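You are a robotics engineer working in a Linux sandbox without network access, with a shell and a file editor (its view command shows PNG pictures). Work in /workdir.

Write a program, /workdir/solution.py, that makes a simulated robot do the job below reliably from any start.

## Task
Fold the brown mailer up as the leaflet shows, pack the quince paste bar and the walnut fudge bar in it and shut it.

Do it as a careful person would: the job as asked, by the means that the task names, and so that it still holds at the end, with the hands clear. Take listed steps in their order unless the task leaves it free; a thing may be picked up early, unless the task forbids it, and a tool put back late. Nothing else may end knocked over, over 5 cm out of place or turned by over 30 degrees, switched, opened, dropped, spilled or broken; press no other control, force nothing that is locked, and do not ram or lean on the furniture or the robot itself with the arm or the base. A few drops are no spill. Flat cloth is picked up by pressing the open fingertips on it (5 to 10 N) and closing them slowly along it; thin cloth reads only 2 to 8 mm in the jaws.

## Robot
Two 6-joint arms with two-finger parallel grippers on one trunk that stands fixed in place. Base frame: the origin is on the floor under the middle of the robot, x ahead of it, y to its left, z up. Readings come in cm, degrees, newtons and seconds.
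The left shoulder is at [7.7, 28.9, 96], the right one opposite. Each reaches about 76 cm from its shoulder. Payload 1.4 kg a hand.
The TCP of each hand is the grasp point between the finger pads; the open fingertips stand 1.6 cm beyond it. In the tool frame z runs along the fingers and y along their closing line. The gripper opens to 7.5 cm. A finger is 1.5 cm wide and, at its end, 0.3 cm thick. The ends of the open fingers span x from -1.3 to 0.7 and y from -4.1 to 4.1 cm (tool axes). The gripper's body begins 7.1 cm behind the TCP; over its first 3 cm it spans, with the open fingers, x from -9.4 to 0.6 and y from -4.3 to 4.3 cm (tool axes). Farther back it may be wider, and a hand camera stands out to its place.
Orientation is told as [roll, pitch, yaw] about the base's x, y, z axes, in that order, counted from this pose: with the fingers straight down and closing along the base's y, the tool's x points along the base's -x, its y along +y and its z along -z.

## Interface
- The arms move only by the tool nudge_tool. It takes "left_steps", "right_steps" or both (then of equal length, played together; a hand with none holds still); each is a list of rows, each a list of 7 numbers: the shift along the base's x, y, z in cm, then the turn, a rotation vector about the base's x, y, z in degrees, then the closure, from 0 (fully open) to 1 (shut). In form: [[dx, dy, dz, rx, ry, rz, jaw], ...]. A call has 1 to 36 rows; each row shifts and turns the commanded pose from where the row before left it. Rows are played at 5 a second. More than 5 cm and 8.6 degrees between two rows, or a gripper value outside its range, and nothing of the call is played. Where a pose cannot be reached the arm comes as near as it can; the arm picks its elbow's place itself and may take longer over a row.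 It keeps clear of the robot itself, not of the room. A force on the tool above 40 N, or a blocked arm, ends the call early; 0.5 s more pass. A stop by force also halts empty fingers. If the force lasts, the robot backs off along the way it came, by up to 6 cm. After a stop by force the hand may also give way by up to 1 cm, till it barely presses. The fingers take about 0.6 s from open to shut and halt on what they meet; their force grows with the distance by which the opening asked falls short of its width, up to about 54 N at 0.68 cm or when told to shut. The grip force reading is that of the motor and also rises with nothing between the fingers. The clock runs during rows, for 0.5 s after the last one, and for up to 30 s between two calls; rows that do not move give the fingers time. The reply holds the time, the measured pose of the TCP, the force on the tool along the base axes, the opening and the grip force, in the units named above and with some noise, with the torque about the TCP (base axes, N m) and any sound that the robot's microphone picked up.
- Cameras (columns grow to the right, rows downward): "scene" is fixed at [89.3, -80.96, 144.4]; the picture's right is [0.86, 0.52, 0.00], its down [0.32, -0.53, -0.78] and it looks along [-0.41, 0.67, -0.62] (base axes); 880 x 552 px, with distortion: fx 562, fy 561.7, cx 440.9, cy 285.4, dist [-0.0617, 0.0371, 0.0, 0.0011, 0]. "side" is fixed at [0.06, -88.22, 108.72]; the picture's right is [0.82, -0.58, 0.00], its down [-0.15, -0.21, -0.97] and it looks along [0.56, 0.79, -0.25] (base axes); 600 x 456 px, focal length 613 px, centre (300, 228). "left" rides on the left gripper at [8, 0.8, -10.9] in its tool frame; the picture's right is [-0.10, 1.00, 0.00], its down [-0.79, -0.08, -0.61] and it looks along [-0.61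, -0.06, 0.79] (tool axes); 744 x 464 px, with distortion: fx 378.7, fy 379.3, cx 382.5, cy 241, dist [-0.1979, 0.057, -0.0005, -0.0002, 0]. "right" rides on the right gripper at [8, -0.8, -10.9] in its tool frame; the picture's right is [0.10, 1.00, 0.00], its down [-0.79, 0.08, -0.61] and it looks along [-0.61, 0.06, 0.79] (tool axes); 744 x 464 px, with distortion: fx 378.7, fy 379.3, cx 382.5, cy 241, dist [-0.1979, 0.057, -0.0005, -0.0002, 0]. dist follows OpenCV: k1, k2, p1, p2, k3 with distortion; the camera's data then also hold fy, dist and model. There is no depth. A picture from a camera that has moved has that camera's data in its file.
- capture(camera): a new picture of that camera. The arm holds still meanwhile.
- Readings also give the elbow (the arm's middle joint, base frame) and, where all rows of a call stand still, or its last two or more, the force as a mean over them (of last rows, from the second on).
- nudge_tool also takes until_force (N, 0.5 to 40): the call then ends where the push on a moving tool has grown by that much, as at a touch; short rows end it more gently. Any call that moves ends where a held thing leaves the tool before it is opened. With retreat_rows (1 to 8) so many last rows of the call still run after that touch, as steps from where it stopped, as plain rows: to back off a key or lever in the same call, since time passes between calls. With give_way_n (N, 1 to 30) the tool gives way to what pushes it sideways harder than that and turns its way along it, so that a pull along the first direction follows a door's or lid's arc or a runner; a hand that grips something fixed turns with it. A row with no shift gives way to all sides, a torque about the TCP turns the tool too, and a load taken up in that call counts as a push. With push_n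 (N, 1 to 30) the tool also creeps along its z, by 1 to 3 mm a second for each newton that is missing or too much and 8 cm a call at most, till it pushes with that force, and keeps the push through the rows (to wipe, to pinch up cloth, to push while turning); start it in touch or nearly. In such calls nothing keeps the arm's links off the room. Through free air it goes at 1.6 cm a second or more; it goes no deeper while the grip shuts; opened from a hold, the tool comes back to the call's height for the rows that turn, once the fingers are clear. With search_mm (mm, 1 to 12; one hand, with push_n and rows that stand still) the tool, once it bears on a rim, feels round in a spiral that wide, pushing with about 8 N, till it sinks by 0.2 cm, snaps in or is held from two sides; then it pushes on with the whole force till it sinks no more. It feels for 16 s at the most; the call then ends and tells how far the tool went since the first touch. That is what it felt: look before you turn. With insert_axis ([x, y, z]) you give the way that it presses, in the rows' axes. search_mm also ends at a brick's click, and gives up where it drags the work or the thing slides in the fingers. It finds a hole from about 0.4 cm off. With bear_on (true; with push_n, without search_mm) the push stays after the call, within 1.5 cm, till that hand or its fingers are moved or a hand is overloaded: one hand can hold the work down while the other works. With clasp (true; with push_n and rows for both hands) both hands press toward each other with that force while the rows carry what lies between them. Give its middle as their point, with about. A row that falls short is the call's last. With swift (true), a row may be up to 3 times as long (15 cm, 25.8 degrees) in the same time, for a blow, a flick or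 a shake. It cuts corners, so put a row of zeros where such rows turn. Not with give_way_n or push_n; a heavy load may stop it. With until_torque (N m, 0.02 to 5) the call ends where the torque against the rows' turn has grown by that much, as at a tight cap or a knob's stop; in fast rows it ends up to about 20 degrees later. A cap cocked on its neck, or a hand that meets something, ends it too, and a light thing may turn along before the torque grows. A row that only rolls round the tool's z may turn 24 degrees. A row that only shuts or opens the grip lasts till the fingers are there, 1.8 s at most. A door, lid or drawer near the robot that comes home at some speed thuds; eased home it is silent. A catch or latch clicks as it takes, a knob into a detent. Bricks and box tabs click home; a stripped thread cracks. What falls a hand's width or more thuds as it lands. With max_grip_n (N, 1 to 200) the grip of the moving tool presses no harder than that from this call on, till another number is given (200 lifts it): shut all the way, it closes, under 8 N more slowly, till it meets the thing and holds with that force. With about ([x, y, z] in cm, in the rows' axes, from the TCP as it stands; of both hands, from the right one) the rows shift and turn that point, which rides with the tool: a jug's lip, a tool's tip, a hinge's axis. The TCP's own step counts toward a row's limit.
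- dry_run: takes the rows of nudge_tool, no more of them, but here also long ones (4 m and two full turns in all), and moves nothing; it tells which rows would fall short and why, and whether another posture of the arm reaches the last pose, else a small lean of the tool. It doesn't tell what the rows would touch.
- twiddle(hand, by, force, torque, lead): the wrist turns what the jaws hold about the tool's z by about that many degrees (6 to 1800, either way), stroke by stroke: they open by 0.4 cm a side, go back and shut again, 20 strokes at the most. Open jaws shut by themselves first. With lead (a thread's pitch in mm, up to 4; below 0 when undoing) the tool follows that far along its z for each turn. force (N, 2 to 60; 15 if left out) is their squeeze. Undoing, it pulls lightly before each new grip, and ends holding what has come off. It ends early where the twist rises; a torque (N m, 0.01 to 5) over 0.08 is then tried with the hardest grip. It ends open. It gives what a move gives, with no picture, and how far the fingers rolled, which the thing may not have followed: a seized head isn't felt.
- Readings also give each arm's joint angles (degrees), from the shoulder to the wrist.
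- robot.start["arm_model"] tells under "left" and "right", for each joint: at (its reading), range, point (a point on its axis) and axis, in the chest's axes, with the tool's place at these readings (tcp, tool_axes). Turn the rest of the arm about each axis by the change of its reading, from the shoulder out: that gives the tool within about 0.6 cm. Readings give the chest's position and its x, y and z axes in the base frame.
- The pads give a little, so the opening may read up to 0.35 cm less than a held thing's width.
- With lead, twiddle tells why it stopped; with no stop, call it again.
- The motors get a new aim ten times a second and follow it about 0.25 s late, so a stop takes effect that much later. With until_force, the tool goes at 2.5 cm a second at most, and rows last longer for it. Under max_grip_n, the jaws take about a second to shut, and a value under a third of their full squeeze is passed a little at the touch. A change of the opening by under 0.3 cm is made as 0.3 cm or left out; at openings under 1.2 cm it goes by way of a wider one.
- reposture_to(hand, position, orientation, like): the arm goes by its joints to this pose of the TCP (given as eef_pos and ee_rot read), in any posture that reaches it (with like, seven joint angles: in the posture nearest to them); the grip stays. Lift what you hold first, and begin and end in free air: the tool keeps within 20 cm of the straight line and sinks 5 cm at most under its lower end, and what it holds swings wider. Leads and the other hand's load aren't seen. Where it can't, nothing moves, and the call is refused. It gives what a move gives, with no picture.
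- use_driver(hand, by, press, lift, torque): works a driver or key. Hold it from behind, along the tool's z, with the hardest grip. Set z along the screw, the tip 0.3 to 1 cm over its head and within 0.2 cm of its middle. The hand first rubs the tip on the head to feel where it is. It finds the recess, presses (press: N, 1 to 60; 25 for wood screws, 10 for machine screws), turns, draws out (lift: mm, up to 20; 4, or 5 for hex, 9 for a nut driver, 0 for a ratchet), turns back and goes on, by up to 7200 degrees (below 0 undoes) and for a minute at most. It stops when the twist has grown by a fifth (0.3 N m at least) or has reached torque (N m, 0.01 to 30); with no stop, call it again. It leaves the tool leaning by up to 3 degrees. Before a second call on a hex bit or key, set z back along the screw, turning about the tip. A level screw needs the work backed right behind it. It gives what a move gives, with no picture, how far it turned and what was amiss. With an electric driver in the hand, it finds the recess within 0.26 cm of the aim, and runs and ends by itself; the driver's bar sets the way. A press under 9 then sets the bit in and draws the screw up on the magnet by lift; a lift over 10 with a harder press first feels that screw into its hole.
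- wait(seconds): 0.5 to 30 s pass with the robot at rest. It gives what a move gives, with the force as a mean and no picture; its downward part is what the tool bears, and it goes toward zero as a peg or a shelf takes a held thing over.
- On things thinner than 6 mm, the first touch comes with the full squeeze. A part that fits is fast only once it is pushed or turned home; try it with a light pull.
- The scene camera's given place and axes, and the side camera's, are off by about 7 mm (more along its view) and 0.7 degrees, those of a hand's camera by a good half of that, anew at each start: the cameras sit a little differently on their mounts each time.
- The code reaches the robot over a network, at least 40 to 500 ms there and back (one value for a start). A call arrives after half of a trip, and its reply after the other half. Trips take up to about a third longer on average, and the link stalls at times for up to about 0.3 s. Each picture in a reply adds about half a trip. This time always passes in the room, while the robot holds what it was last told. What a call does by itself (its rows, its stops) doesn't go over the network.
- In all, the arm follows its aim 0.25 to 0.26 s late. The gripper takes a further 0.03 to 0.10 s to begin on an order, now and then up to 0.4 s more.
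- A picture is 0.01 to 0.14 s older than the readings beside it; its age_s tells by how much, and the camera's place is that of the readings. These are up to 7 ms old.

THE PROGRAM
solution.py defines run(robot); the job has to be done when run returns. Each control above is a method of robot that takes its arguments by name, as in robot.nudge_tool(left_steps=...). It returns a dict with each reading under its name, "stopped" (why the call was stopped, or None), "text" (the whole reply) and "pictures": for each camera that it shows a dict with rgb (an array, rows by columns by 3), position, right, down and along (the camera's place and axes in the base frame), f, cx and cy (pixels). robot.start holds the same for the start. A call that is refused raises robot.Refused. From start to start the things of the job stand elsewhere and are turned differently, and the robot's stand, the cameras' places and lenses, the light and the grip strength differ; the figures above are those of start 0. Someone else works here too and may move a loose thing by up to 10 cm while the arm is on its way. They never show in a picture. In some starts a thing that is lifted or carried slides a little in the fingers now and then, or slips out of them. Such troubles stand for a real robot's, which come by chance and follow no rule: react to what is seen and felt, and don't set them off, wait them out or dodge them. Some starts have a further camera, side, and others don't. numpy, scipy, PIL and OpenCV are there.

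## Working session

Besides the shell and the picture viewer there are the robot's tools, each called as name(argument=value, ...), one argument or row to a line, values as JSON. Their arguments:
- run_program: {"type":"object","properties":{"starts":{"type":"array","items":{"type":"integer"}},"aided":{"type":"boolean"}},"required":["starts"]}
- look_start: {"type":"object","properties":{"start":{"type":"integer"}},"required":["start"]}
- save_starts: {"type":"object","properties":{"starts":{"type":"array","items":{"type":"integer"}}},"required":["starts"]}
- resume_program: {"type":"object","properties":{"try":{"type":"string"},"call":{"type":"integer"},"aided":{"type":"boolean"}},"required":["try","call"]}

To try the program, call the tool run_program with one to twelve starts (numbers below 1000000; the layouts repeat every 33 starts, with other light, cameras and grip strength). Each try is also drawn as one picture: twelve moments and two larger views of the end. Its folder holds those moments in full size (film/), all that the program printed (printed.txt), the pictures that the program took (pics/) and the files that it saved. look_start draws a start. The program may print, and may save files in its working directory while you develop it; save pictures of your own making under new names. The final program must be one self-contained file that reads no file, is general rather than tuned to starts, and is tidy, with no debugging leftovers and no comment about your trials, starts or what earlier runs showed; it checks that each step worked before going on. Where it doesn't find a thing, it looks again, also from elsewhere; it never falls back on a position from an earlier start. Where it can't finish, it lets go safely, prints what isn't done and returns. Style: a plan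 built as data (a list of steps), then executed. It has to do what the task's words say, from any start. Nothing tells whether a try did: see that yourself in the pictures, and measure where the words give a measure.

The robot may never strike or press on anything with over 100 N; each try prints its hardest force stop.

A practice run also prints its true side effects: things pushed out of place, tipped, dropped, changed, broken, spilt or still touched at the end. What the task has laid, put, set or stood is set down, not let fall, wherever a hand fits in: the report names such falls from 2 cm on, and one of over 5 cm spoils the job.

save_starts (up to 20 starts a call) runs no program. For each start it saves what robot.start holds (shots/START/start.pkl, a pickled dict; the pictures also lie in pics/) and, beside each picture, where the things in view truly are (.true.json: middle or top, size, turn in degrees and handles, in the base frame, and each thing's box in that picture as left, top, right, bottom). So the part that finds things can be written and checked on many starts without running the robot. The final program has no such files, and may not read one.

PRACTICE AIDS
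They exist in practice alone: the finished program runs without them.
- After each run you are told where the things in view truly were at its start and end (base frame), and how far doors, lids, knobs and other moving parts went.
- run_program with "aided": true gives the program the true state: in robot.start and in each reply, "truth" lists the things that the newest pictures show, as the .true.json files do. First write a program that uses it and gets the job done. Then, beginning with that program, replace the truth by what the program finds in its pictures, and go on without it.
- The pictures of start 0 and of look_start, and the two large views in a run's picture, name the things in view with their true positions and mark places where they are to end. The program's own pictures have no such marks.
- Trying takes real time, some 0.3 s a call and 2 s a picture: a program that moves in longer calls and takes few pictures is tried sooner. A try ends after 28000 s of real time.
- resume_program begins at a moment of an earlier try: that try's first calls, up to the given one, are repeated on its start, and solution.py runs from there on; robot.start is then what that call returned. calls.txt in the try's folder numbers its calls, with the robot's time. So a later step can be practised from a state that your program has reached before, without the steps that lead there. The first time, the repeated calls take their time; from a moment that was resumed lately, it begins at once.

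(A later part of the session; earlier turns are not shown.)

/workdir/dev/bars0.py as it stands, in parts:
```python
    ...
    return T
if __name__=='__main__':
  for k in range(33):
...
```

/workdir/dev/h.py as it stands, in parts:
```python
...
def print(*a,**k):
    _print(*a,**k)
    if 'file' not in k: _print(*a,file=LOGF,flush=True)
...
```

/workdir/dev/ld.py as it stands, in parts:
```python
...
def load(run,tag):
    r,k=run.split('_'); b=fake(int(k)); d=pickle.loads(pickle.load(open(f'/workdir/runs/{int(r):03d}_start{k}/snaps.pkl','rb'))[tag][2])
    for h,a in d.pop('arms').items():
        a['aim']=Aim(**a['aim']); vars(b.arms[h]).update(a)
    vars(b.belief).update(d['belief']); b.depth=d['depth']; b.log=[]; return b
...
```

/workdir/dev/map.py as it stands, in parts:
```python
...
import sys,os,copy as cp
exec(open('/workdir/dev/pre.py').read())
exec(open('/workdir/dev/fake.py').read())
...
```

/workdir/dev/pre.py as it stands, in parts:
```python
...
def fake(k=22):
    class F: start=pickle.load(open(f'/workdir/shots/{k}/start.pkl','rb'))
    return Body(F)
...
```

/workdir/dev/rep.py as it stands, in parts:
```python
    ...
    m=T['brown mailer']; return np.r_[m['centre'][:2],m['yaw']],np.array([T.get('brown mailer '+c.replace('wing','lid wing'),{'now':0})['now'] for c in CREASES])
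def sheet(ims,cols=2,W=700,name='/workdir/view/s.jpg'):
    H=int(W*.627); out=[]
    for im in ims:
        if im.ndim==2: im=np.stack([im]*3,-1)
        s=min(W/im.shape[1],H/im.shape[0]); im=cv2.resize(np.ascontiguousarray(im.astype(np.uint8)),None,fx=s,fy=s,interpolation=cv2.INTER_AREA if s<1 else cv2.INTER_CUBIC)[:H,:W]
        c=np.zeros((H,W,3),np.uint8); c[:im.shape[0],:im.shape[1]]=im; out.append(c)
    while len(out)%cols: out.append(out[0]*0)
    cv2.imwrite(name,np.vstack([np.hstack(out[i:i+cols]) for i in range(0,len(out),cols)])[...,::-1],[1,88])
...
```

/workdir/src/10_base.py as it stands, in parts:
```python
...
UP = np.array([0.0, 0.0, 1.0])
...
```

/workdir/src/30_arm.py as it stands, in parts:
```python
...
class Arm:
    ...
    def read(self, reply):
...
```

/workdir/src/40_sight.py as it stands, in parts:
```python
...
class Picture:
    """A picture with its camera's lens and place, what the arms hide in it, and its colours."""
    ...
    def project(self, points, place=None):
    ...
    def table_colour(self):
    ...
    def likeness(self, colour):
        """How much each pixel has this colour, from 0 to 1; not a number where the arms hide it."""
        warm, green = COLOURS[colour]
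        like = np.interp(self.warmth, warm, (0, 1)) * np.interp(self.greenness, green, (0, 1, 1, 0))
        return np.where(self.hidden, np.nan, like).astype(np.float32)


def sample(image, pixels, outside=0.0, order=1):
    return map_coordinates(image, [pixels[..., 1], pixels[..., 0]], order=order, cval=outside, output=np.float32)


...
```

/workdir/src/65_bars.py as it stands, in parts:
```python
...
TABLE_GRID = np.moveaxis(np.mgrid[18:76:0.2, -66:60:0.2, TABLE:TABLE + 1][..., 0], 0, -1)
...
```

```bash
cd /workdir; cat dev/pre.py; cat runs/081_start122/pics/065_right.json | head -c 900; ls dev
```

```text
import pickle,glob
exec(''.join(open(f).read() for f in sorted(glob.glob('/workdir/src/*.py'))))
np.set_printoptions(precision=1,suppress=True,linewidth=200)
def fake(k=22):
    class F: start=pickle.load(open(f'/workdir/shots/{k}/start.pkl','rb'))
    return Body(F)
def boxed(b,x=41,y=0,yaw=-90,**kw):
    b.belief.state[Belief.PLACE]=(x,y,yaw)
    for c in CREASES:
        b.belief.guess(c,{'lid':0,'tuck flap':0,'left wing':0,'right wing':0}.get(c,90),1)
    for k,v in kw.items(): b.belief.guess(k.replace('_',' '),v,1)
import json
def truth(k):
    T={}
    for f in glob.glob(f'/workdir/shots/{k}/pics/*.true.json'):
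        d=json.load(open(f))
        for t in (d if isinstance(d,list) else d.get('things',d)): T[t['name']]=t
    return T
{"position": [46.99, -18.48, 91.49], "right": [0.9953, -0.0641, -0.0716], "down": [0.0275, -0.523, 0.8519], "along": [-0.092, -0.8499, -0.5188], "f": 378.7, "cx": 382.5, "cy": 241.0, "fy": 379.3, "dist": [-0.1979, 0.057, -0.0005, -0.0002, 0], "model": "radial", "age_s": 0.095}avg.npy
bars0.py
clean_081.py
clr.py
cmd.py
dry.py
fake.py
fr.py
gap.py
geo.py
go.sh
h.py
ld.py
lg.sh
map.py
mk.sh
mont.py
off.py
old
pic.py
poses.pkl
pre.py
rect.py
rect2.py
rep.py
res.py
rolls.py
show.py
sl.py
snap.py
src_078
summ.py
t_bar.py
t_drag.py
t_fit.py
t_flap.py
t_scan.py
templ.py
tops.py
two.py
v0.py
x.py
```

```bash
cd /workdir; cat dev/h.py | head -150; cat src/50_body.py src/55_looking.py
```

```text
import pickle, base64, zlib, time, traceback
np.set_printoptions(precision=1, suppress=True, linewidth=200)
SHORT={'brown mailer ':'','left ':'L','right ':'R','front ':'f','back ':'b','inner wall':'in','outer wall':'out','wall top':'top','lid wing':'wing','tuck flap':'tuck'}
def short(k):
    for a,b in SHORT.items(): k=k.replace(a,b)
    return k
BARS={b.name:b for b in (QUINCE,FUDGE)}
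LOGF=open('log.txt','w')
def log(*a): print(*a,file=LOGF,flush=True)
_print=print
def print(*a,**k):
    _print(*a,**k)
    if 'file' not in k: _print(*a,file=LOGF,flush=True)
def arm_data(a): return {q:(dict(vars(w)) if q=='aim' else w) for q,w in vars(a).items()}
class Spy:
    """wraps the robot: keeps truth and call count; the program itself never sees the truth"""
    def __init__(s,robot):
        s.robot=robot; s.start=robot.start; s.Refused=robot.Refused; s.T={}; s.n=0; s.r=robot.start; s.take(robot.start)
        s.snaps={}; s.pics=[]; s.last={}; s.tag=''; s.npic=0; s.fits=[]
    def take(s,r):
        s.seen=[]
        for t in r.get('truth') or []:
            o=s.T.get(t['name']); s.T[t['name']]=t; s.seen.append(t['name'])
            if o and t['name'] in BARS and np.linalg.norm(np.subtract(o['centre'],t['centre']))>.4: log('   ',t['name'],np.round(t['centre'],1),'y%.0f t%.0f'%(t['yaw'],t.get('tilt',0)))
        if 'time' in r and 'left_eef_pos' in r: s.r=r
    def __getattr__(s,name):
        def f(**kw):
            r=getattr(s.robot,name)(**kw); s.n+=1; s.take(r)
            extra={k:v for k,v in r.items() if not k.startswith(('left_','right_','chest','left joints','right joints')) and k not in('stopped','text','time','truth','pictures','stops so far','taken')}
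            if extra or r.get('stopped'): log('  EXTRA',s.n,name,extra,r.get('stopped'))
            return r
        return f
    def angle(s,c): return s.T.get('brown mailer '+c.replace('wing','lid wing'),{'now':np.nan})['now']
    def place(s):
        m=s.T.get('brown mailer',{'centre':[0,0,0],'yaw':0}); return np.r_[m['centre'][:2],m['yaw']]
    def M(s):
        m=s.T.get('brown mailer')
        return 'M(%.1f,%.1f,%.1f y%.0f t%.0f)'%(*m['centre'],m['yaw'],m['tilt']) if m else ''
    def changed(s):
        o=[]
        for c in CREASES:
            v=s.angle(c)
            if abs(v-s.last.get(c,0))>=1.5: o.append('%s=%.0f'%(short(c),v)); s.last[c]=v
        m=s.T.get('brown mailer')
        if m:
            p=np.r_[m['centre'],m['yaw']/5,m['tilt']/5]
            if abs(p-s.last.get('M',0)).max()>.25: o.append(s.M()); s.last['M']=p
        return ' '.join(o)
    def errors(s,B,lim=3):
        e=B.place-s.place(); e[2]=wrap(e[2])
        return 'err(%.1f %.1f %.1f) '%tuple(e)+' '.join('%s=%.0f/%.0f'%(short(c),B.angle(c),s.angle(c)) for c in CREASES if abs(B.angle(c)-s.angle(c))>lim)
    def mark(s,b,tag):
        d={k:v for k,v in vars(b).items() if k not in('robot','arms','belief','pictures','bars','done') and not callable(v)}
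        d['arms']={h:arm_data(a) for h,a in b.arms.items()}
        d['belief']={k:v for k,v in vars(b.belief).items() if k!='arms'}
        d['bars']={k.name:v for k,v in b.bars.items()}; d['done']={getattr(k,'name',k) for k in b.done}
        s.tag=tag; s.snaps[tag]=(s.n,tag,pickle.dumps(d)); pickle.dump(s.snaps,open('snaps.pkl','wb'))
def restore(b,blob):
    d=pickle.loads(blob)
    for h,a in d.pop('arms').items():
        a['aim']=Aim(**a['aim']); vars(b.arms[h]).update(a)
    bd=d.pop('belief'); vars(b.belief).update(bd)
    if 'loose' not in bd and b.belief.jitter>1: b.belief.loose=[c for c in CREASES if 'top' not in c]
    b.bars={BARS[k]:v for k,v in d.pop('bars').items()}; b.done={BARS.get(k,k) for k in d.pop('done')}; vars(b).update(d)
S=None
def wrapped(cls,name):
    def deco(f):
        old=getattr(cls,name); setattr(cls,name,lambda *a,**k:f(old,*a,**k))
    return deco
WANT=[]
@wrapped(Body,'trace')
def _(old,b,routes,*a,**k):
    WANT[:]=[dict(zip(routes,x)) for x in zip(*routes.values())]
    try: return old(b,routes,*a,**k)
    finally: WANT.clear()
@wrapped(Body,'move')
def _(old,b,routes,*a,**k):
    try: return old(b,routes,*a,**k)
    finally:
        o=[]; W=WANT.pop(0) if WANT else None
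        for h in routes:
            A=b.arms[h]; p=b.local(A.tip(A.aim.at)); e=p-b.local((W[h] if W else A.aim).point); F=turn(-UP*b.belief.place[2])@A.force
            o.append('%s(%.1f %.1f %.1f)'%(h[0],*p)+('e(%.1f %.1f %.1f)'%tuple(e) if np.linalg.norm(e)>.5 else '')+('F(%.0f %.0f %.0f)'%tuple(F) if np.linalg.norm(F)>5 else '')+('w%.2f g%.0f'%(A.opening,S.r[h+'_grasp_force']) if A.jaw>.85 and A.opening>.15 and S.r[h+'_grasp_force']>2 else ''))
        who=[f.name for f in traceback.extract_stack() if f.name not in('_','<lambda>','move','trace','travel','against_holder')][-1]
        log(' ',S.n,who,' '.join(o),S.changed())
@wrapped(Body,'picture')
def _(old,b,camera):
    reply=b.robot.capture(camera=camera); shot=reply['pictures'][camera]; b.sounds.append(reply.get('heard',''))
    P=Picture(camera,shot,b.belief); P.number=len(S.pics)
    S.pics.append(dict(call=S.n,tag=S.tag,camera=camera,shot={k:v for k,v in shot.items() if k!='rgb'},arms={h:arm_data(a) for h,a in b.arms.items()},
                       state=b.belief.state.copy(),truth=dict(S.T),seen=list(S.seen)))
    return P
TALLY=[0,0]
@wrapped(Belief,'fit')
def _(old,B,pictures):
    r=old(B,pictures); TALLY[:]=r[2:]; return r
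@wrapped(Belief,'learn')
def _(old,B,pictures,*a,**k):
    rec=dict(tag=S.tag,pics=[p.number for p in pictures],belief={k:(v.copy() if hasattr(v,'copy') else v) for k,v in vars(B).items() if k!='arms'},a=a,k=k)
    ok=old(B,pictures,*a,**k); rec['after']=B.state.copy(); S.fits.append(rec)
    seen,met=TALLY
    log(' look#%d'%(len(S.fits)-1),S.n,''.join(p.camera[0] for p in pictures),ok,'%d/%d'%(met,seen),S.errors(B),'|',S.changed())
    return ok
@wrapped(Bar,'find')
def _(old,bar,pictures,*a,**k):
    place=old(bar,pictures,*a,**k); t=S.T.get(bar.name)
    e=None if place is None or not t else np.r_[place[:2]-t['centre'][:2],wrap(2*(place[2]-t['yaw']))/2]
    log(' bar',bar.name[:6],[p.number for p in pictures],place,'err',e)
    return place
def dump(): pickle.dump((S.pics,S.fits),open('looks.pkl','wb'))
def shadow(number,step):
    count=[0]
    def action(b):
        count[0]+=1; S.mark(b,'%d.%d'%(number,count[0])); dump()
        log('== %s %s call %d t%.0f'%(S.tag,step.goal,S.n,S.r['time']),S.M(),S.errors(b.belief))
        if STOP and number>=STOP[0]: raise KeyboardInterrupt
        return step.action(b)
    return replace(step,action=action)
STOP=[]
real_run=run
def boot(robot):
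    global S
    S=Spy(robot); b=Body(S); first=0
    if 'SNAP' in globals():
        S.n,tag,blob=pickle.loads(zlib.decompress(base64.b64decode(SNAP))); restore(b,blob); first=int(tag.split('.')[0])
        b.pictures=[b.picture(c) for c in ('scene',)+HANDS]
    return b,first
def run(robot):
    global Body
    b,first=boot(robot); PLAN[:]=[shadow(i,st) for i,st in enumerate(PLAN)][first:]
    kind=Body; Body=lambda r:b; t0=time.process_time()
    try: EXP(b) if 'EXP' in globals() else real_run(S)
    except KeyboardInterrupt: pass
    except Exception: print(traceback.format_exc()[-900:])
    finally: Body=kind; dump()
    print('END',S.tag,'call',S.n,'t%.0f'%S.r['time'],'cpu%.0f'%(time.process_time()-t0),'pics',len(S.pics),S.M(),S.errors(b.belief))
    print('tries',' '.join(k for k in S.snaps if not k.endswith('.1')))
def side_state(b,hand,t=''):
    o,tp,i=(S.angle(f'{hand} {n}') for n in ('outer wall','wall top','inner wall')); A=b.arms[hand]
    u=9.32+6.1*cos(o)+.68*cos(o+tp)+6.17*cos(o+tp+i); z=.15+6.1*sin(o)+.68*sin(o+tp)+6.17*sin(o+tp+i)
    print(t,'w%.2f g%.1f'%(A.opening,S.r[hand+'_grasp_force']),b.local(A.tip()),'Fz%.0f'%A.force[2],'%.1f %.1f %.1f tab %.2f %.2f'%(o,tp,i,u,z),
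          'walls %.1f %.1f ears %.1f %.1f'%tuple(S.angle(n) for n in ('front wall','back wall',hand+' front ear',hand+' back ear')),S.M()[-14:],''.join(b.sounds))


# ---------------------------------------------------------------- moving

class Body:
    """The robot with what it believes: moves the hands to true poses and takes pictures."""

    def __init__(self, robot):
        self.robot = robot
        self.arms = {name: Arm(name, robot.start) for name in HANDS}
        self.belief = Belief(self.arms)
        self.sounds, self.pictures = [], []
        self.depth = None               # how far from the robot the blank is to be folded
        self.bars = {}                  # each bar's place as last seen
        self.done = set()               # what was heard or felt to be done

    def read(self, reply):
        for arm in self.arms.values():
            arm.read(reply)
        self.sounds.append(reply.get("heard", ""))

    def heard(self, sound):
        return sound in "".join(self.sounds)

    def wait(self, seconds):
        self.read(self.robot.wait(seconds=seconds))

    def picture(self, camera):
        reply = self.robot.capture(camera=camera)
        self.sounds.append(reply.get("heard", ""))
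        return Picture(camera, reply["pictures"][camera], self.belief)

    def look(self, *cameras, shift=0.6, yaw=2.0):
        """Fit the belief to new pictures, searching if the mailer is not where it was. Gives how far it moved."""
        belief, before = self.belief, self.belief.place.copy()
        self.pictures = [self.picture(camera) for camera in ("scene",) + (cameras or HANDS)]
        belief.loosen(shift, yaw)
        if not belief.learn(self.pictures):
            belief.find(self.pictures, (14, 14, 45), (2, 2, 9))
            if not belief.learn(self.pictures):
                belief.reset(Belief.PLACE, before, (2, 2, 5))
                raise Trouble("the mailer is not to be seen")
        return np.linalg.norm((belief.place - before) * (1, 1, 0.2))

    def regain(self):
        """A stop or a row that falls short shifts the robot's command: set it anew. The hands must be in free air."""
        for arm in self.arms.values():
            if np.linalg.norm(arm.tip(arm.aim.at) - arm.aim.point) > 0.6:
                tilt = Rotation.from_matrix(arm.command[:3, :3] @ FINGERS_DOWN).as_euler("xyz", degrees=True)
                self.read(self.robot.reposture_to(hand=arm.name, position=arm.command[:3, 3].tolist(),
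                                                  orientation=tilt.tolist(), like=np.insert(arm.asked, 2, 0).tolist()))

    def reaches(self, routes, margin=2.5):
        for hand, route in routes.items():
            arm = self.arms[hand]
            joints = arm.posture(route[0])[0]
            for aim in route:
                joints, miss = arm.solve(aim, joints)
                ahead, _, height = carry(aim.pose(), CAMERA)
                cramped = ahead < np.interp(height, (85, 90), (20, 17))     # the camera would meet the trunk
                if miss > 0.05 or abs(joints - arm.limits).min() < margin or cramped:
                    return False
        return True

    def travel(self, aims, pace=3.5, rest=0):
        """Go through free air, turning the tools the way round that their wrists allow; straight, where that can be."""
        def route(arm, aim, straight):
            last, vias = arm.posture(aim)[0], []
            for share in np.linspace(0, 1, 5 if straight else 9)[1:-1]:
                joints = arm.goal + (last - arm.goal) * share
                tool = arm.foot(arm.flaws) @ arm.chain(joints + arm.flaws[:6])[0]
                via = replace(arm.aim.toward(aim, share), axes=tool[:3, :3])
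                joints, miss = arm.solve(via, joints)
                if not straight or miss > 0.1 or abs(joints - arm.limits).min() < 6:
                    via = replace(via, point=carry(tool, via.at))
                vias.append(via)
            return vias + [aim]

        try:
            self.move({hand: route(self.arms[hand], aim, True) for hand, aim in aims.items()}, pace, rest)
        except OutOfReach:
            self.move({hand: route(self.arms[hand], aim, False) for hand, aim in aims.items()}, pace, rest)

    def move(self, routes, pace=2.0, rest=0, **options):
        """Take hands through their aims in step with each other, by `pace` cm a row, and slow down at the end."""
        routes = {hand: [route] if isinstance(route, Aim) else route for hand, route in routes.items()}
        arms = [self.arms[hand] for hand in routes]
        saved = [(arm.aim, arm.goal, arm.lead) for arm in arms]
        commands, legs = [], list(zip(*routes.values()))
        try:
            for number, leg in enumerate(legs, 1):
                count = max(rows_between(arm.aim, aim, pace) for arm, aim in zip(arms, leg))
                shares = np.arange(1, count + 1) / count
                for share in np.r_[shares[:-1], 1 - 0.25 / count, 1] if number == len(legs) else shares:
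                    aims = [arm.aim.toward(aim, share) for arm, aim in zip(arms, leg)]
                    commands.append([(arm.command_for(aim), aim.jaw) for arm, aim in zip(arms, aims)])
                for arm, aim in zip(arms, leg):
                    arm.aim = aim
        except OutOfReach:
            for arm, state in zip(arms, saved):
                arm.aim, arm.goal, arm.lead = state
            raise
        self.play(arms, commands + commands[-1:] * rest, **options)

    def set_jaws(self, hand, opening):
        """Ask for an opening in one step: on something thin, how far it falls short of its width sets the squeeze."""
        arm = self.arms[hand]
        arm.aim = replace(arm.aim, jaw=closure(opening))
        self.play([arm], [[(arm.asked, arm.aim.jaw)]] * 4, max_grip_n=200)

    def play(self, arms, commands, **options):
        """Send the hands' commands as rows, in as few calls as they fit in."""
        rows, states = {f"{arm.name}_steps": [] for arm in arms}, []
        for command in commands:
            goals = [arm.chain(joints)[0] for arm, (joints, _) in zip(arms, command)]
            steps = [np.r_[goal[:3, 3] - arm.command[:3, 3], turn_between(arm.command[:3, :3], goal[:3, :3])]
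                     for arm, goal in zip(arms, goals)]
            parts = 1 + int(max(max(np.linalg.norm(step[:3]) / 4.9, np.linalg.norm(step[3:]) / 8.4) for step in steps))
            for arm, step, goal, (joints, jaw) in zip(arms, steps, goals, command):
                arm.command, arm.asked, arm.jaw = goal, joints, float(np.clip(jaw, 0, 1))
                rows[f"{arm.name}_steps"] += [[*(step / parts).tolist(), arm.jaw]] * parts
            states += [[(arm.command, arm.asked) for arm in arms]] * parts
        played, missed = 0, 0
        while played < len(states):
            reply = self.robot.nudge_tool(**{key: own[played:played + 36] for key, own in rows.items()}, **options)
            short = next((reply[key] for key in reply if "out of reach" in key), "")
            last_row = re.search(r"row (\d+).*short by ([\d.]+)", short)
            played += int(last_row[1]) if last_row else 36
            missed += float(last_row[2]) if last_row else 0
            if reply["stopped"] or missed > 1.5:
                self.take_stop(reply, {} if reply["stopped"] else dict(zip(arms, states[played - 1])))
                if "held thing left" in str(reply["stopped"]):
                    return
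                raise Trouble(f"the move was cut short ({reply['stopped'] or short})")
            self.read(reply)

    def take_stop(self, reply, short_row):
        """A row that falls short stays the command; after any other stop, both hands' commands are where they are."""
        for arm in short_row or self.arms.values():
            arm.asked = short_row[arm][1] if short_row else np.array(reply[f"{arm.name}_joint angles"])[JOINTS]
            arm.read(reply)
            arm.command = short_row[arm][0] if short_row else arm.reading
            arm.aim_here()
        self.read(reply)

    def trace(self, routes, pace=0.5, rest=0, leeway=4.0, most=(4, 4, 2.5)):
        """Push hands from aim to aim, and after each aim make up for what they fell short of it, up to `most`."""
        leads = {hand: np.zeros(3) for hand in routes}
        for aims in zip(*routes.values()):
            self.move({hand: aim.moved(leads[hand], aim.force) for hand, aim in zip(routes, aims)}, pace, rest)
            for hand, aim in zip(routes, aims):
                miss = aim.point - self.arms[hand].tip(aim.at)
                if np.linalg.norm(miss) > leeway:
                    raise Trouble(f"the {hand} hand has strayed from its way")
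                leads[hand] = np.clip(leads[hand] + 0.8 * miss, -vec(*most), most)

    def at(self, u, v, z):
        """A point given in the mailer's axes."""
        return carry(self.belief.poses()["floor"], (u, v, z))

    def way(self, u, v, z):
        """A direction given in the mailer's axes."""
        return turn(UP * self.belief.place[2]) @ vec(u, v, z)

    def panel(self, name, angles=()):
        """A panel's pose, with some creases at other angles than they are believed to be."""
        return panel_poses(self.belief.place, [dict(angles).get(c, self.belief.angle(c)) for c in CREASES])[name]

    def local(self, point):
        return carry(np.linalg.inv(self.belief.poses()["floor"]), point)


def rows_between(first, second, pace):
    distance = np.linalg.norm(carry(first.pose(), second.at) - second.point)
    twist = np.linalg.norm(turn_between(first.axes, second.axes))
    return int(np.ceil(max(distance / pace, twist / 7, np.linalg.norm(second.force - first.force) / 4,
                           abs(second.jaw - first.jaw) * 3, 0.1)))


def leaning(lean, toward, camera):
    """A tool that leans from upright toward one level direction, with its camera toward another."""
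    upright = np.stack([unit(camera), np.cross(-UP, unit(camera)), -UP], 1)
    return turn(np.cross(UP, unit(toward)) * lean) @ upright


def bearing(degrees):
    return vec(cos(degrees), sin(degrees), 0)


def pad(axes, toward, opening=FULL_OPENING):
    """The inner corner of the fingertip that lies toward a direction, in the tool's axes."""
    return TIP + (0, np.sign(axes[:, 1] @ toward) * opening / 2, 0)


def level(vector):
    return vector * (1, 1, 0)


def withdrawn(aim, distance):
    return aim.moved(-distance * aim.axes[:, 2])


def viewpoint(target, direction, distance, rise):
    """The aim at which a hand's camera sees a target, clear of the open fingers, from this direction and rise."""
    tool = leaning(70 - rise, direction, direction)
    return Aim(target + distance * (cos(rise) * direction + sin(rise) * UP) + tool @ (TIP - CAMERA), tool, 0)


# ---------------------------------------------------------------- looking round

VIEWS = ((115, 45, 42), (135, 44, 52), (85, 38, 50))        # bearing, distance and rise of the hands' cameras


def watching(body, hand, side, distance, rise):
    """The aim from which a hand's camera overlooks the mailer."""
    middle, way = np.clip(body.at(0, 0, 3), (40, -10, 0), (47, 10, 100)), bearing(-SIDE[hand] * side)
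    return viewpoint(middle + 4 * way, way, distance, rise)


def stand_back(body):
    """Take both hands clear of the mailer and look at it, from one side after another till it is seen."""
    for view in VIEWS:
        with suppress(Trouble):
            body.travel({hand: watching(body, hand, *view) for hand in HANDS}, rest=1)
            body.regain()
            return body.look()
    raise Trouble("the mailer is not to be seen")


def survey(body):
    """Find the flat blank on the table, and from close views of it learn the errors of the arms and cameras."""
    belief = body.belief
    for side, distance, rise in VIEWS:
        body.travel({hand: viewpoint(vec(44, 0, TABLE), bearing(-SIDE[hand] * side), distance + 7, rise)
                     for hand in HANDS}, rest=1)
        pictures = [body.picture(camera) for camera in ("scene",) + HANDS]
        belief.reset(Belief.PLACE, (43, 0, 0), 1)
        belief.find(pictures, (21, 30, 180), (3, 3, 10))
        if belief.learn(pictures):
            break
    else:
        raise Trouble("the mailer is not to be seen")
    body.depth = np.clip(belief.place[0] - 3, 38, 43)
    middle = np.clip(body.at(0, 6, 0), (38, -4, 0), (46, 4, 100))
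    for x, y, z, lean, toward, camera in ((-4, 15, 14, 5, 0, 180), (-2, 12, 10, 40, 90, 180), (2, 14, 9, 30, 160, 200),
                                          (0, 16, 15, 15, 90, 100), (-3, 13, 9, 35, 100, 110)):
        body.travel({hand: Aim(middle + (x, -s * y, z), leaning(lean, bearing(-s * toward), bearing(-s * camera)), 0)
                     for hand, s in SIDE.items()}, rest=2)
        pictures = [body.picture(hand) for hand in HANDS]
        for picture in pictures:
            belief.see_fingertips(picture)
        if not belief.learn(pictures):
            body.look()
    body.done.add("survey")
```

```bash
cd /workdir; cat > dev/t_bar2.py <<'E'
exec(open('/workdir/dev/pre.py').read())
import sys
def load_pic(run,name,b):
    d=json.load(open(f'/workdir/runs/{run}/pics/{name}.json')); d['rgb']=cv2.imread(f'/workdir/runs/{run}/pics/{name}.png')[...,::-1].copy()
    cam=name.split('_')[1]
    old=Picture.covered; Picture.covered=lambda s,*a,**k: np.zeros(s.smooth.shape[:2],np.uint8)
    try: return Picture(cam,d,b.belief)
    finally: Picture.covered=old
if __name__=='__main__':
    b=fake(23)
    P=load_pic('081_start122','065_right',b)
    print(P.table_colour())
    L=P.likeness('yellow')
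    plane=TABLE_GRID+UP*.62*1.7
    col=sample(L,P.project(plane))>.5
    count, patches = cv2.connectedComponents(cv2.dilate(col.astype(np.uint8), np.ones((13, 13), np.uint8)))
    for p in range(1,count):
        pts=plane[col&(patches==p)]
        if len(pts)>50: print(len(pts),cv2.minAreaRect(pts[:,:2].astype(np.float32)))
    for y in range(60,230,8):
        x=int(np.interp(y,(60,220),(360,355))); print(y,P.smooth[y,x],'%.2f %.2f %.2f'%(P.warmth[y,x],P.greenness[y,x],L[y,x]),P.smooth[y,x+25])
    im=np.hstack([P.smooth[:300,250:550,::-1],np.repeat(L[:300,250:550,None]*255,3,2)]); cv2.imwrite('view/s.jpg',cv2.resize(im,None,fx=2,fy=2))
E
python3 dev/t_bar2.py
```

```text
(array([158.4, 151.7, 140. ], dtype=float32), np.float32(196.67755))
395 ((45.409385681152344, -33.036827087402344), (10.502521514892578, 4.656458377838135), 77.73522186279297)
60 [31.  26.2 22.4] 0.18 -0.02 0.00 [17.2 10.9  7.7]
68 [51.7 32.3 12.3] 1.16 0.18 1.00 [42.1 25.2  5.2]
76 [73.3 46.1 14.7] 1.35 0.28 1.00 [69.6 41.6  8.4]
84 [90.4 59.  20. ] 1.29 0.28 1.00 [95.8 61.6 19.5]
92 [94.3 62.2 21.9] 1.25 0.27 1.00 [94.7 61.8 20.9]
100 [102.8  68.1  21.9] 1.33 0.31 1.00 [95.5 61.1 21.4]
108 [129.7  84.9  27.1] 1.37 0.32 1.00 [104.2  74.8  41.5]
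116 [143.9  97.8  39.4] 1.12 0.23 1.00 [131.8 108.5  85.4]
124 [150.4 105.5  45.5] 1.03 0.21 1.00 [145.6 123.8  97.1]
132 [156.5 109.8  45.2] 1.08 0.23 1.00 [161.  138.7 110. ]
140 [167.2 118.4  49.9] 1.05 0.23 1.00 [173.6 150.2 121.6]
148 [174.  128.1  64.2] 0.85 0.17 1.00 [180.8 157.9 128.6]
156 [180.8 136.2  72.5] 0.77 0.15 1.00 [187.1 164.5 135.1]
164 [199.5 151.7  79.1] 0.78 0.16 1.00 [201.  177.1 146.4]
172 [235.6 189.5 109.9] 0.63 0.14 1.00 [238.9 221.2 191.4]
180 [252.8 238.6 183.7] 0.19 0.08 0.00 [251.4 251.2 244.5]
188 [251.9 249.2 209.8] 0.06 0.06 0.00 [251.  252.  252.8]
196 [251.7 251.4 218.2] 0.02 0.05 0.00 [249.  250.  250.7]
204 [250.7 251.5 225.2] -0.02 0.04 0.00 [250.6 251.8 252.5]
212 [251.3 251.7 204.8] 0.08 0.08 0.00 [249.7 250.9 207.8]
220 [249.8 248.3 211.4] 0.04 0.06 0.00 [249.  249.6 195.4]
228 [248.2 244.9 231.7] -0.05 0.00 0.00 [245.7 240.5 226.7][ WARN:0@0.394] global loadsave.cpp:1063 imwrite_ Unsupported depth image for selected encoder is fallbacked to CV_8U.
```

View /workdir/view/s.jpg

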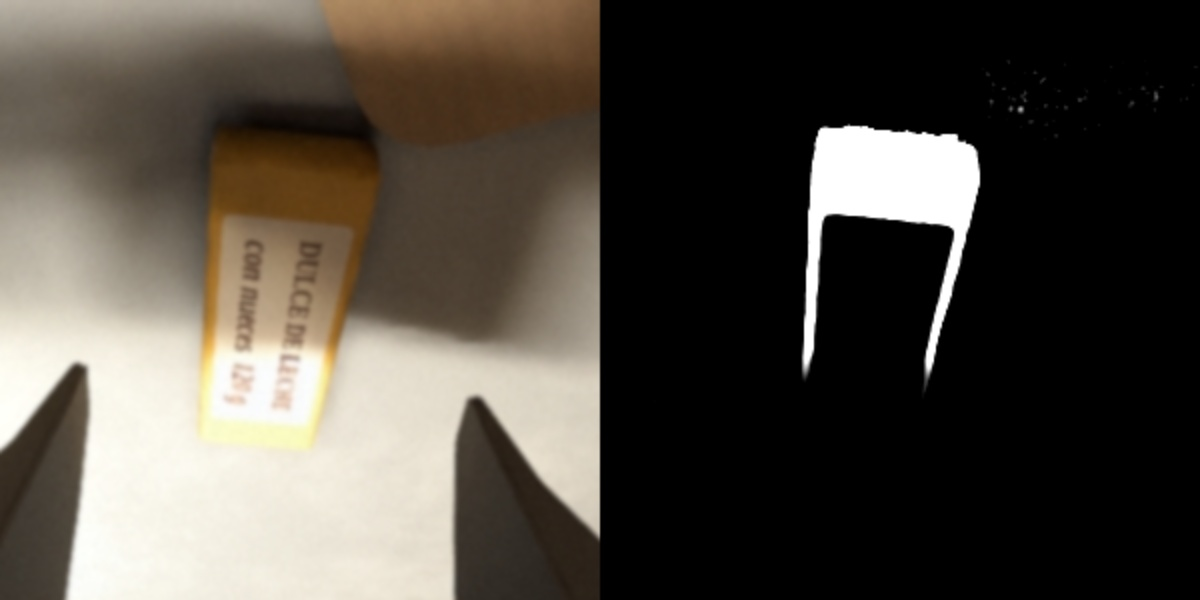

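```bash
cd /workdir; cat dev/t_bar.py; cat dev/t_fit.py | head -40; ls -d runs/07[0-9]* runs/06[5-9]* | tr '\n' ' '; grep -h " bar " runs/07[2-8]*/log.txt | grep -c None;  grep -h " bar " runs/07[2-8]*/log.txt | wc -l; grep " bar " runs/0[67]*/log.txt | grep None | cut -c1-120 | head -40
```

```text
import sys
exec(open('/workdir/dev/rep.py').read())
for name in sys.argv[1:]:
    R=Run(name); o={}
    for i in range(len(R.pics)):
        if int(R.pics[i]['tag'].split('.')[0]) not in (0,1,2,12,13) or i>45 and name=='57_8': continue
        P=R.picture(i)
        for bar in (QUINCE,FUDGE):
            t=P.truth.get(bar.name)
            if not t: continue
            tp=np.r_[t['centre'][:2],t['yaw']]; px=P.project(bar.rim(tp)+(0,0,75)); vis=(sample(P.hidden,px,1)==0).all()
            S=list(bar.sightings(P,0))
            if S or vis: o.setdefault(bar.name[:6],[]).append('%d%s:'%(i,P.camera[0])+(','.join('%.0f/%.1f'%(d,apart(p,tp)) for d,p in S) or 'MISS%.0f'%np.linalg.norm(P.place[:3,3]-t['centre'])))
    for k,v in o.items(): print(name,k,*v)
"""re-run recorded looks with the present code; print angle errors > LIM (new/old)"""
exec(open('/workdir/dev/rep.py').read())
import sys,time
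E=[];O=[];PL=[];t0=time.time(); LIM=float(os.environ.get('LIM',5))
for name in sys.argv[1:]:
    R=Run(name)
    for n,f in enumerate(R.fits):
        if not int(os.environ.get('FROM',4))<=int(f['tag'].split('.')[0]): continue
        T=R.pics[f['pics'][-1]]['truth']; pl,an=true_state(T); B,ps=R.fit(n)
        if T['brown mailer']['tilt']>3: continue
        if 'loose' not in f['belief']: B.loose=[c for c in CREASES if 'top' not in c]; B.loosen(0,0)
        ok=B.learn(ps); e=B.state[45:61]-an; o=f['after'][45:61]-an; p=B.place-pl; p[2]=wrap(p[2])
        for x in (e,o):
            for i,c in enumerate(CREASES):
                if 'top' in c: x[i+1]+=x[i]; x[i]=0
        E.append(e);O.append(o);PL.append(p)
        bad=['%s=%.0f:%+.0f(%+.0f)'%(c,an[i],e[i],o[i]) for i,c in enumerate(CREASES) if abs(e[i])>LIM]
        if bad or not ok: print(name,n,f['tag'],ok,p,*bad)
E,O=abs(np.array(E)),abs(np.array(O)); print(len(E),'looks %.1fs each'%((time.time()-t0)/len(E)),'new',[(E>x).sum() for x in (3,5,10)],'old',[(O>x).sum() for x in (3,5,10)],'place rms',np.sqrt(np.mean(np.square(PL),0)).round(2).tolist())
runs/065_start0 runs/065_start1 runs/065_start10 runs/065_start13 runs/065_start19 runs/065_start22 runs/065_start28 runs/065_start3 runs/065_start31 runs/065_start5 runs/065_start6 runs/065_start8 runs/066_start1 runs/067_start1 runs/068_start1 runs/069_start1 runs/070_start1 runs/071_start1 runs/072_start1 runs/073_start28 runs/074_start10 runs/075_start10 runs/076_start13 runs/077_start0 runs/077_start1 runs/077_start13 runs/077_start16 runs/077_start2 runs/077_start24 runs/077_start28 runs/077_start3 runs/077_start4 runs/077_start5 runs/077_start7 runs/077_start9 runs/078_start0 runs/078_start1 runs/078_start11 runs/078_start12 runs/078_start13 runs/078_start14 runs/078_start2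 runs/078_start24 runs/078_start28 runs/078_start4 runs/078_start7 runs/078_start9 runs/079_start9 27
794
runs/062_start10/log.txt: bar walnut [103, 104, 105] None err None
runs/062_start10/log.txt: bar walnut [113] None err None
runs/062_start10/log.txt: bar walnut [117] None err None
runs/062_start10/log.txt: bar walnut [121] None err None
runs/062_start10/log.txt: bar walnut [125] None err None
runs/062_start15/log.txt: bar walnut [18, 19, 20] None err None
runs/062_start15/log.txt: bar walnut [18, 19, 20] None err None
runs/062_start21/log.txt: bar quince [13, 14, 15] None err None
runs/062_start21/log.txt: bar quince [16, 17, 18] None err None
runs/062_start21/log.txt: bar quince [13, 14, 15] None err None
runs/062_start21/log.txt: bar quince [22, 23, 24] None err None
runs/062_start21/log.txt: bar walnut [108] None err None
runs/062_start21/log.txt: bar walnut [112] None err None
runs/062_start21/log.txt: bar walnut [116] None err None
runs/062_start21/log.txt: bar walnut [120] None err None
runs/062_start8/log.txt: bar quince [13, 14, 15] None err None
runs/062_start8/log.txt: bar quince [13, 14, 15] None err None
runs/062_start8/log.txt: bar walnut [24, 25, 26] None err None
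runs/064_start15/log.txt: bar walnut [18, 19, 20] None err None
runs/064_start15/log.txt: bar walnut [18, 19, 20] None err None
runs/064_start15/log.txt: bar quince [84] None err None
runs/064_start15/log.txt: bar walnut [89, 90, 91] None err None
runs/064_start22/log.txt: bar quince [90, 91, 92] None err None
runs/064_start27/log.txt: bar quince [74] None err None
runs/064_start27/log.txt: bar walnut [90] None err None
runs/064_start27/log.txt: bar walnut [94] None err None
runs/064_start27/log.txt: bar walnut [98] None err None
runs/064_start27/log.txt: bar walnut [102] None err None
runs/064_start27/log.txt: bar walnut [106] None err None
runs/064_start8/log.txt: bar quince [13, 14, 15] None err None
runs/064_start8/log.txt: bar quince [13, 14, 15] None err None
runs/065_start10/log.txt: bar walnut [115, 116, 117] None err None
runs/065_start19/log.txt: bar quince [16, 17, 18] None err None
runs/065_start19/log.txt: bar quince [16, 17, 18] None err None
runs/065_start19/log.txt: bar walnut [27, 28, 29] None err None
runs/065_start19/log.txt: bar walnut [104, 105, 106] None err None
runs/065_start3/log.txt: bar walnut [22] None err None
runs/065_start3/log.txt: bar walnut [23] None err None
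runs/065_start5/log.txt: bar walnut [98, 99, 100] None err None
runs/065_start6/log.txt: bar quince [13, 14, 15] None err None
```

```bash
cd /workdir; cat dev/rep.py; grep " bar " runs/07[78]*/log.txt | grep None | cut -c1-120; python3 - <<'E'
import cv2,numpy as np
im=cv2.imread('/workdir/runs/081_start122/pics/062_right.png')[...,::-1]
for n,(x,y) in dict(card=(560,170),card2=(470,150),card3=(700,60),bar=(335,80),bar2=(440,112),table=(200,40),table2=(560,30)).items(): print(n,im[y-1:y+2,x-1:x+2].mean((0,1)).round())
E
```

```text
exec(open('/workdir/dev/pre.py').read())
import os
class Run:
    def __init__(s,name):
        r,k=name.split('_'); s.dir=f'/workdir/runs/{int(r):03d}_start{k}'; s.k=int(k)
        s.pics,s.fits=pickle.load(open(s.dir+'/looks.pkl','rb'))
        s.files=sorted((f for f in glob.glob(s.dir+'/pics/*.png') if not os.path.basename(f).startswith('000')),key=lambda f:int(os.path.basename(f).split('_')[0]))[-len(s.pics):]
    def belief(s,i,data=None):
        p=s.pics[i]; arms={}
        for h,d in p['arms'].items():
            a=Arm.__new__(Arm); vars(a).update(d); arms[h]=a
        B=Belief(arms); B.state=p['state'].copy()
        if data: vars(B).update({k:(v.copy() if hasattr(v,'copy') else v) for k,v in data.items()})
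        return B
    def rgb(s,i): return cv2.imread(s.files[i])[...,::-1]
    def picture(s,i):
        P=Picture(s.pics[i]['camera'],dict(s.pics[i]['shot'],rgb=s.rgb(i)),s.belief(i)); P.rgb=s.rgb(i); P.truth=s.pics[i]['truth']; return P
    def fit(s,n):
        f=s.fits[n]; return s.belief(f['pics'][0],f['belief']),[s.picture(i) for i in f['pics']]
def true_state(T):
    m=T['brown mailer']; return np.r_[m['centre'][:2],m['yaw']],np.array([T.get('brown mailer '+c.replace('wing','lid wing'),{'now':0})['now'] for c in CREASES])
def sheet(ims,cols=2,W=700,name='/workdir/view/s.jpg'):
    H=int(W*.627); out=[]
    for im in ims:
        if im.ndim==2: im=np.stack([im]*3,-1)
        s=min(W/im.shape[1],H/im.shape[0]); im=cv2.resize(np.ascontiguousarray(im.astype(np.uint8)),None,fx=s,fy=s,interpolation=cv2.INTER_AREA if s<1 else cv2.INTER_CUBIC)[:H,:W]
        c=np.zeros((H,W,3),np.uint8); c[:im.shape[0],:im.shape[1]]=im; out.append(c)
    while len(out)%cols: out.append(out[0]*0)
    cv2.imwrite(name,np.vstack([np.hstack(out[i:i+cols]) for i in range(0,len(out),cols)])[...,::-1],[1,88])
def grey(like): return np.nan_to_num(like,nan=.3)*255
def draw(P,place,angles,colour=(0,255,0),im=None):
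    im=P.rgb.copy() if im is None else im; poses=panel_poses(place,angles)
    for n,p in PANELS.items():
        for q in P.project(carry(poses[n],p.rim)): cv2.circle(im,tuple(int(x) for x in q),0,colour,-1)
    return im
def crop(P,im,place,half=17,z=6):
    c=P.project(vec(place[0],place[1],74+z)); r=int(half*P.focal[0]/np.linalg.norm(P.place[:3,3]-vec(place[0],place[1],78)))
    return cv2.getRectSubPix(np.ascontiguousarray(im),(int(2*r*1.3),int(2*r*1.3*.627)),tuple(map(float,c)))
runs/077_start16/log.txt: bar quince [16] None err None
runs/077_start16/log.txt: bar walnut [86, 87, 88] None err None
runs/077_start2/log.txt: bar walnut [18, 19, 20] None err None
runs/077_start2/log.txt: bar walnut [18, 19, 20] None err None
runs/077_start3/log.txt: bar walnut [91, 92, 93] None err None
runs/077_start4/log.txt: bar walnut [21, 22, 23] None err None
runs/077_start4/log.txt: bar walnut [24, 25, 26] None err None
runs/077_start4/log.txt: bar walnut [21, 22, 23] None err None
runs/077_start4/log.txt: bar walnut [30, 31, 32] None err None
runs/077_start5/log.txt: bar walnut [80, 81, 82] None err None
runs/077_start9/log.txt: bar quince [13, 14, 15] None err None
runs/077_start9/log.txt: bar quince [13, 14, 15] None err None
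runs/078_start1/log.txt: bar quince [79, 80, 81] None err None
runs/078_start12/log.txt: bar quince [13, 14, 15] None err None
runs/078_start12/log.txt: bar quince [13, 14, 15] None err None
runs/078_start12/log.txt: bar quince [80, 81, 82] None err None
runs/078_start14/log.txt: bar walnut [82, 83, 84] None err None
runs/078_start2/log.txt: bar walnut [88, 89, 90] None err None
runs/078_start24/log.txt: bar quince [98, 99, 100] None err None
runs/078_start28/log.txt: bar quince [74, 75, 76] None err None
runs/078_start4/log.txt: bar walnut [18, 19, 20] None err None
runs/078_start4/log.txt: bar walnut [21, 22, 23] None err None
runs/078_start4/log.txt: bar walnut [18, 19, 20] None err None
runs/078_start4/log.txt: bar walnut [27, 28, 29] None err None
runs/078_start4/log.txt: bar walnut [94, 95, 96] None err None
runs/078_start9/log.txt: bar quince [13, 14, 15] None err None
runs/078_start9/log.txt: bar quince [13, 14, 15] None err None
card [229. 185. 138.]
card2 [244. 200. 151.]
card3 [253. 213. 164.]
bar [252. 191.  79.]
bar2 [253. 253. 187.]
table [254. 254. 244.]
table2 [254. 254. 242.]
```

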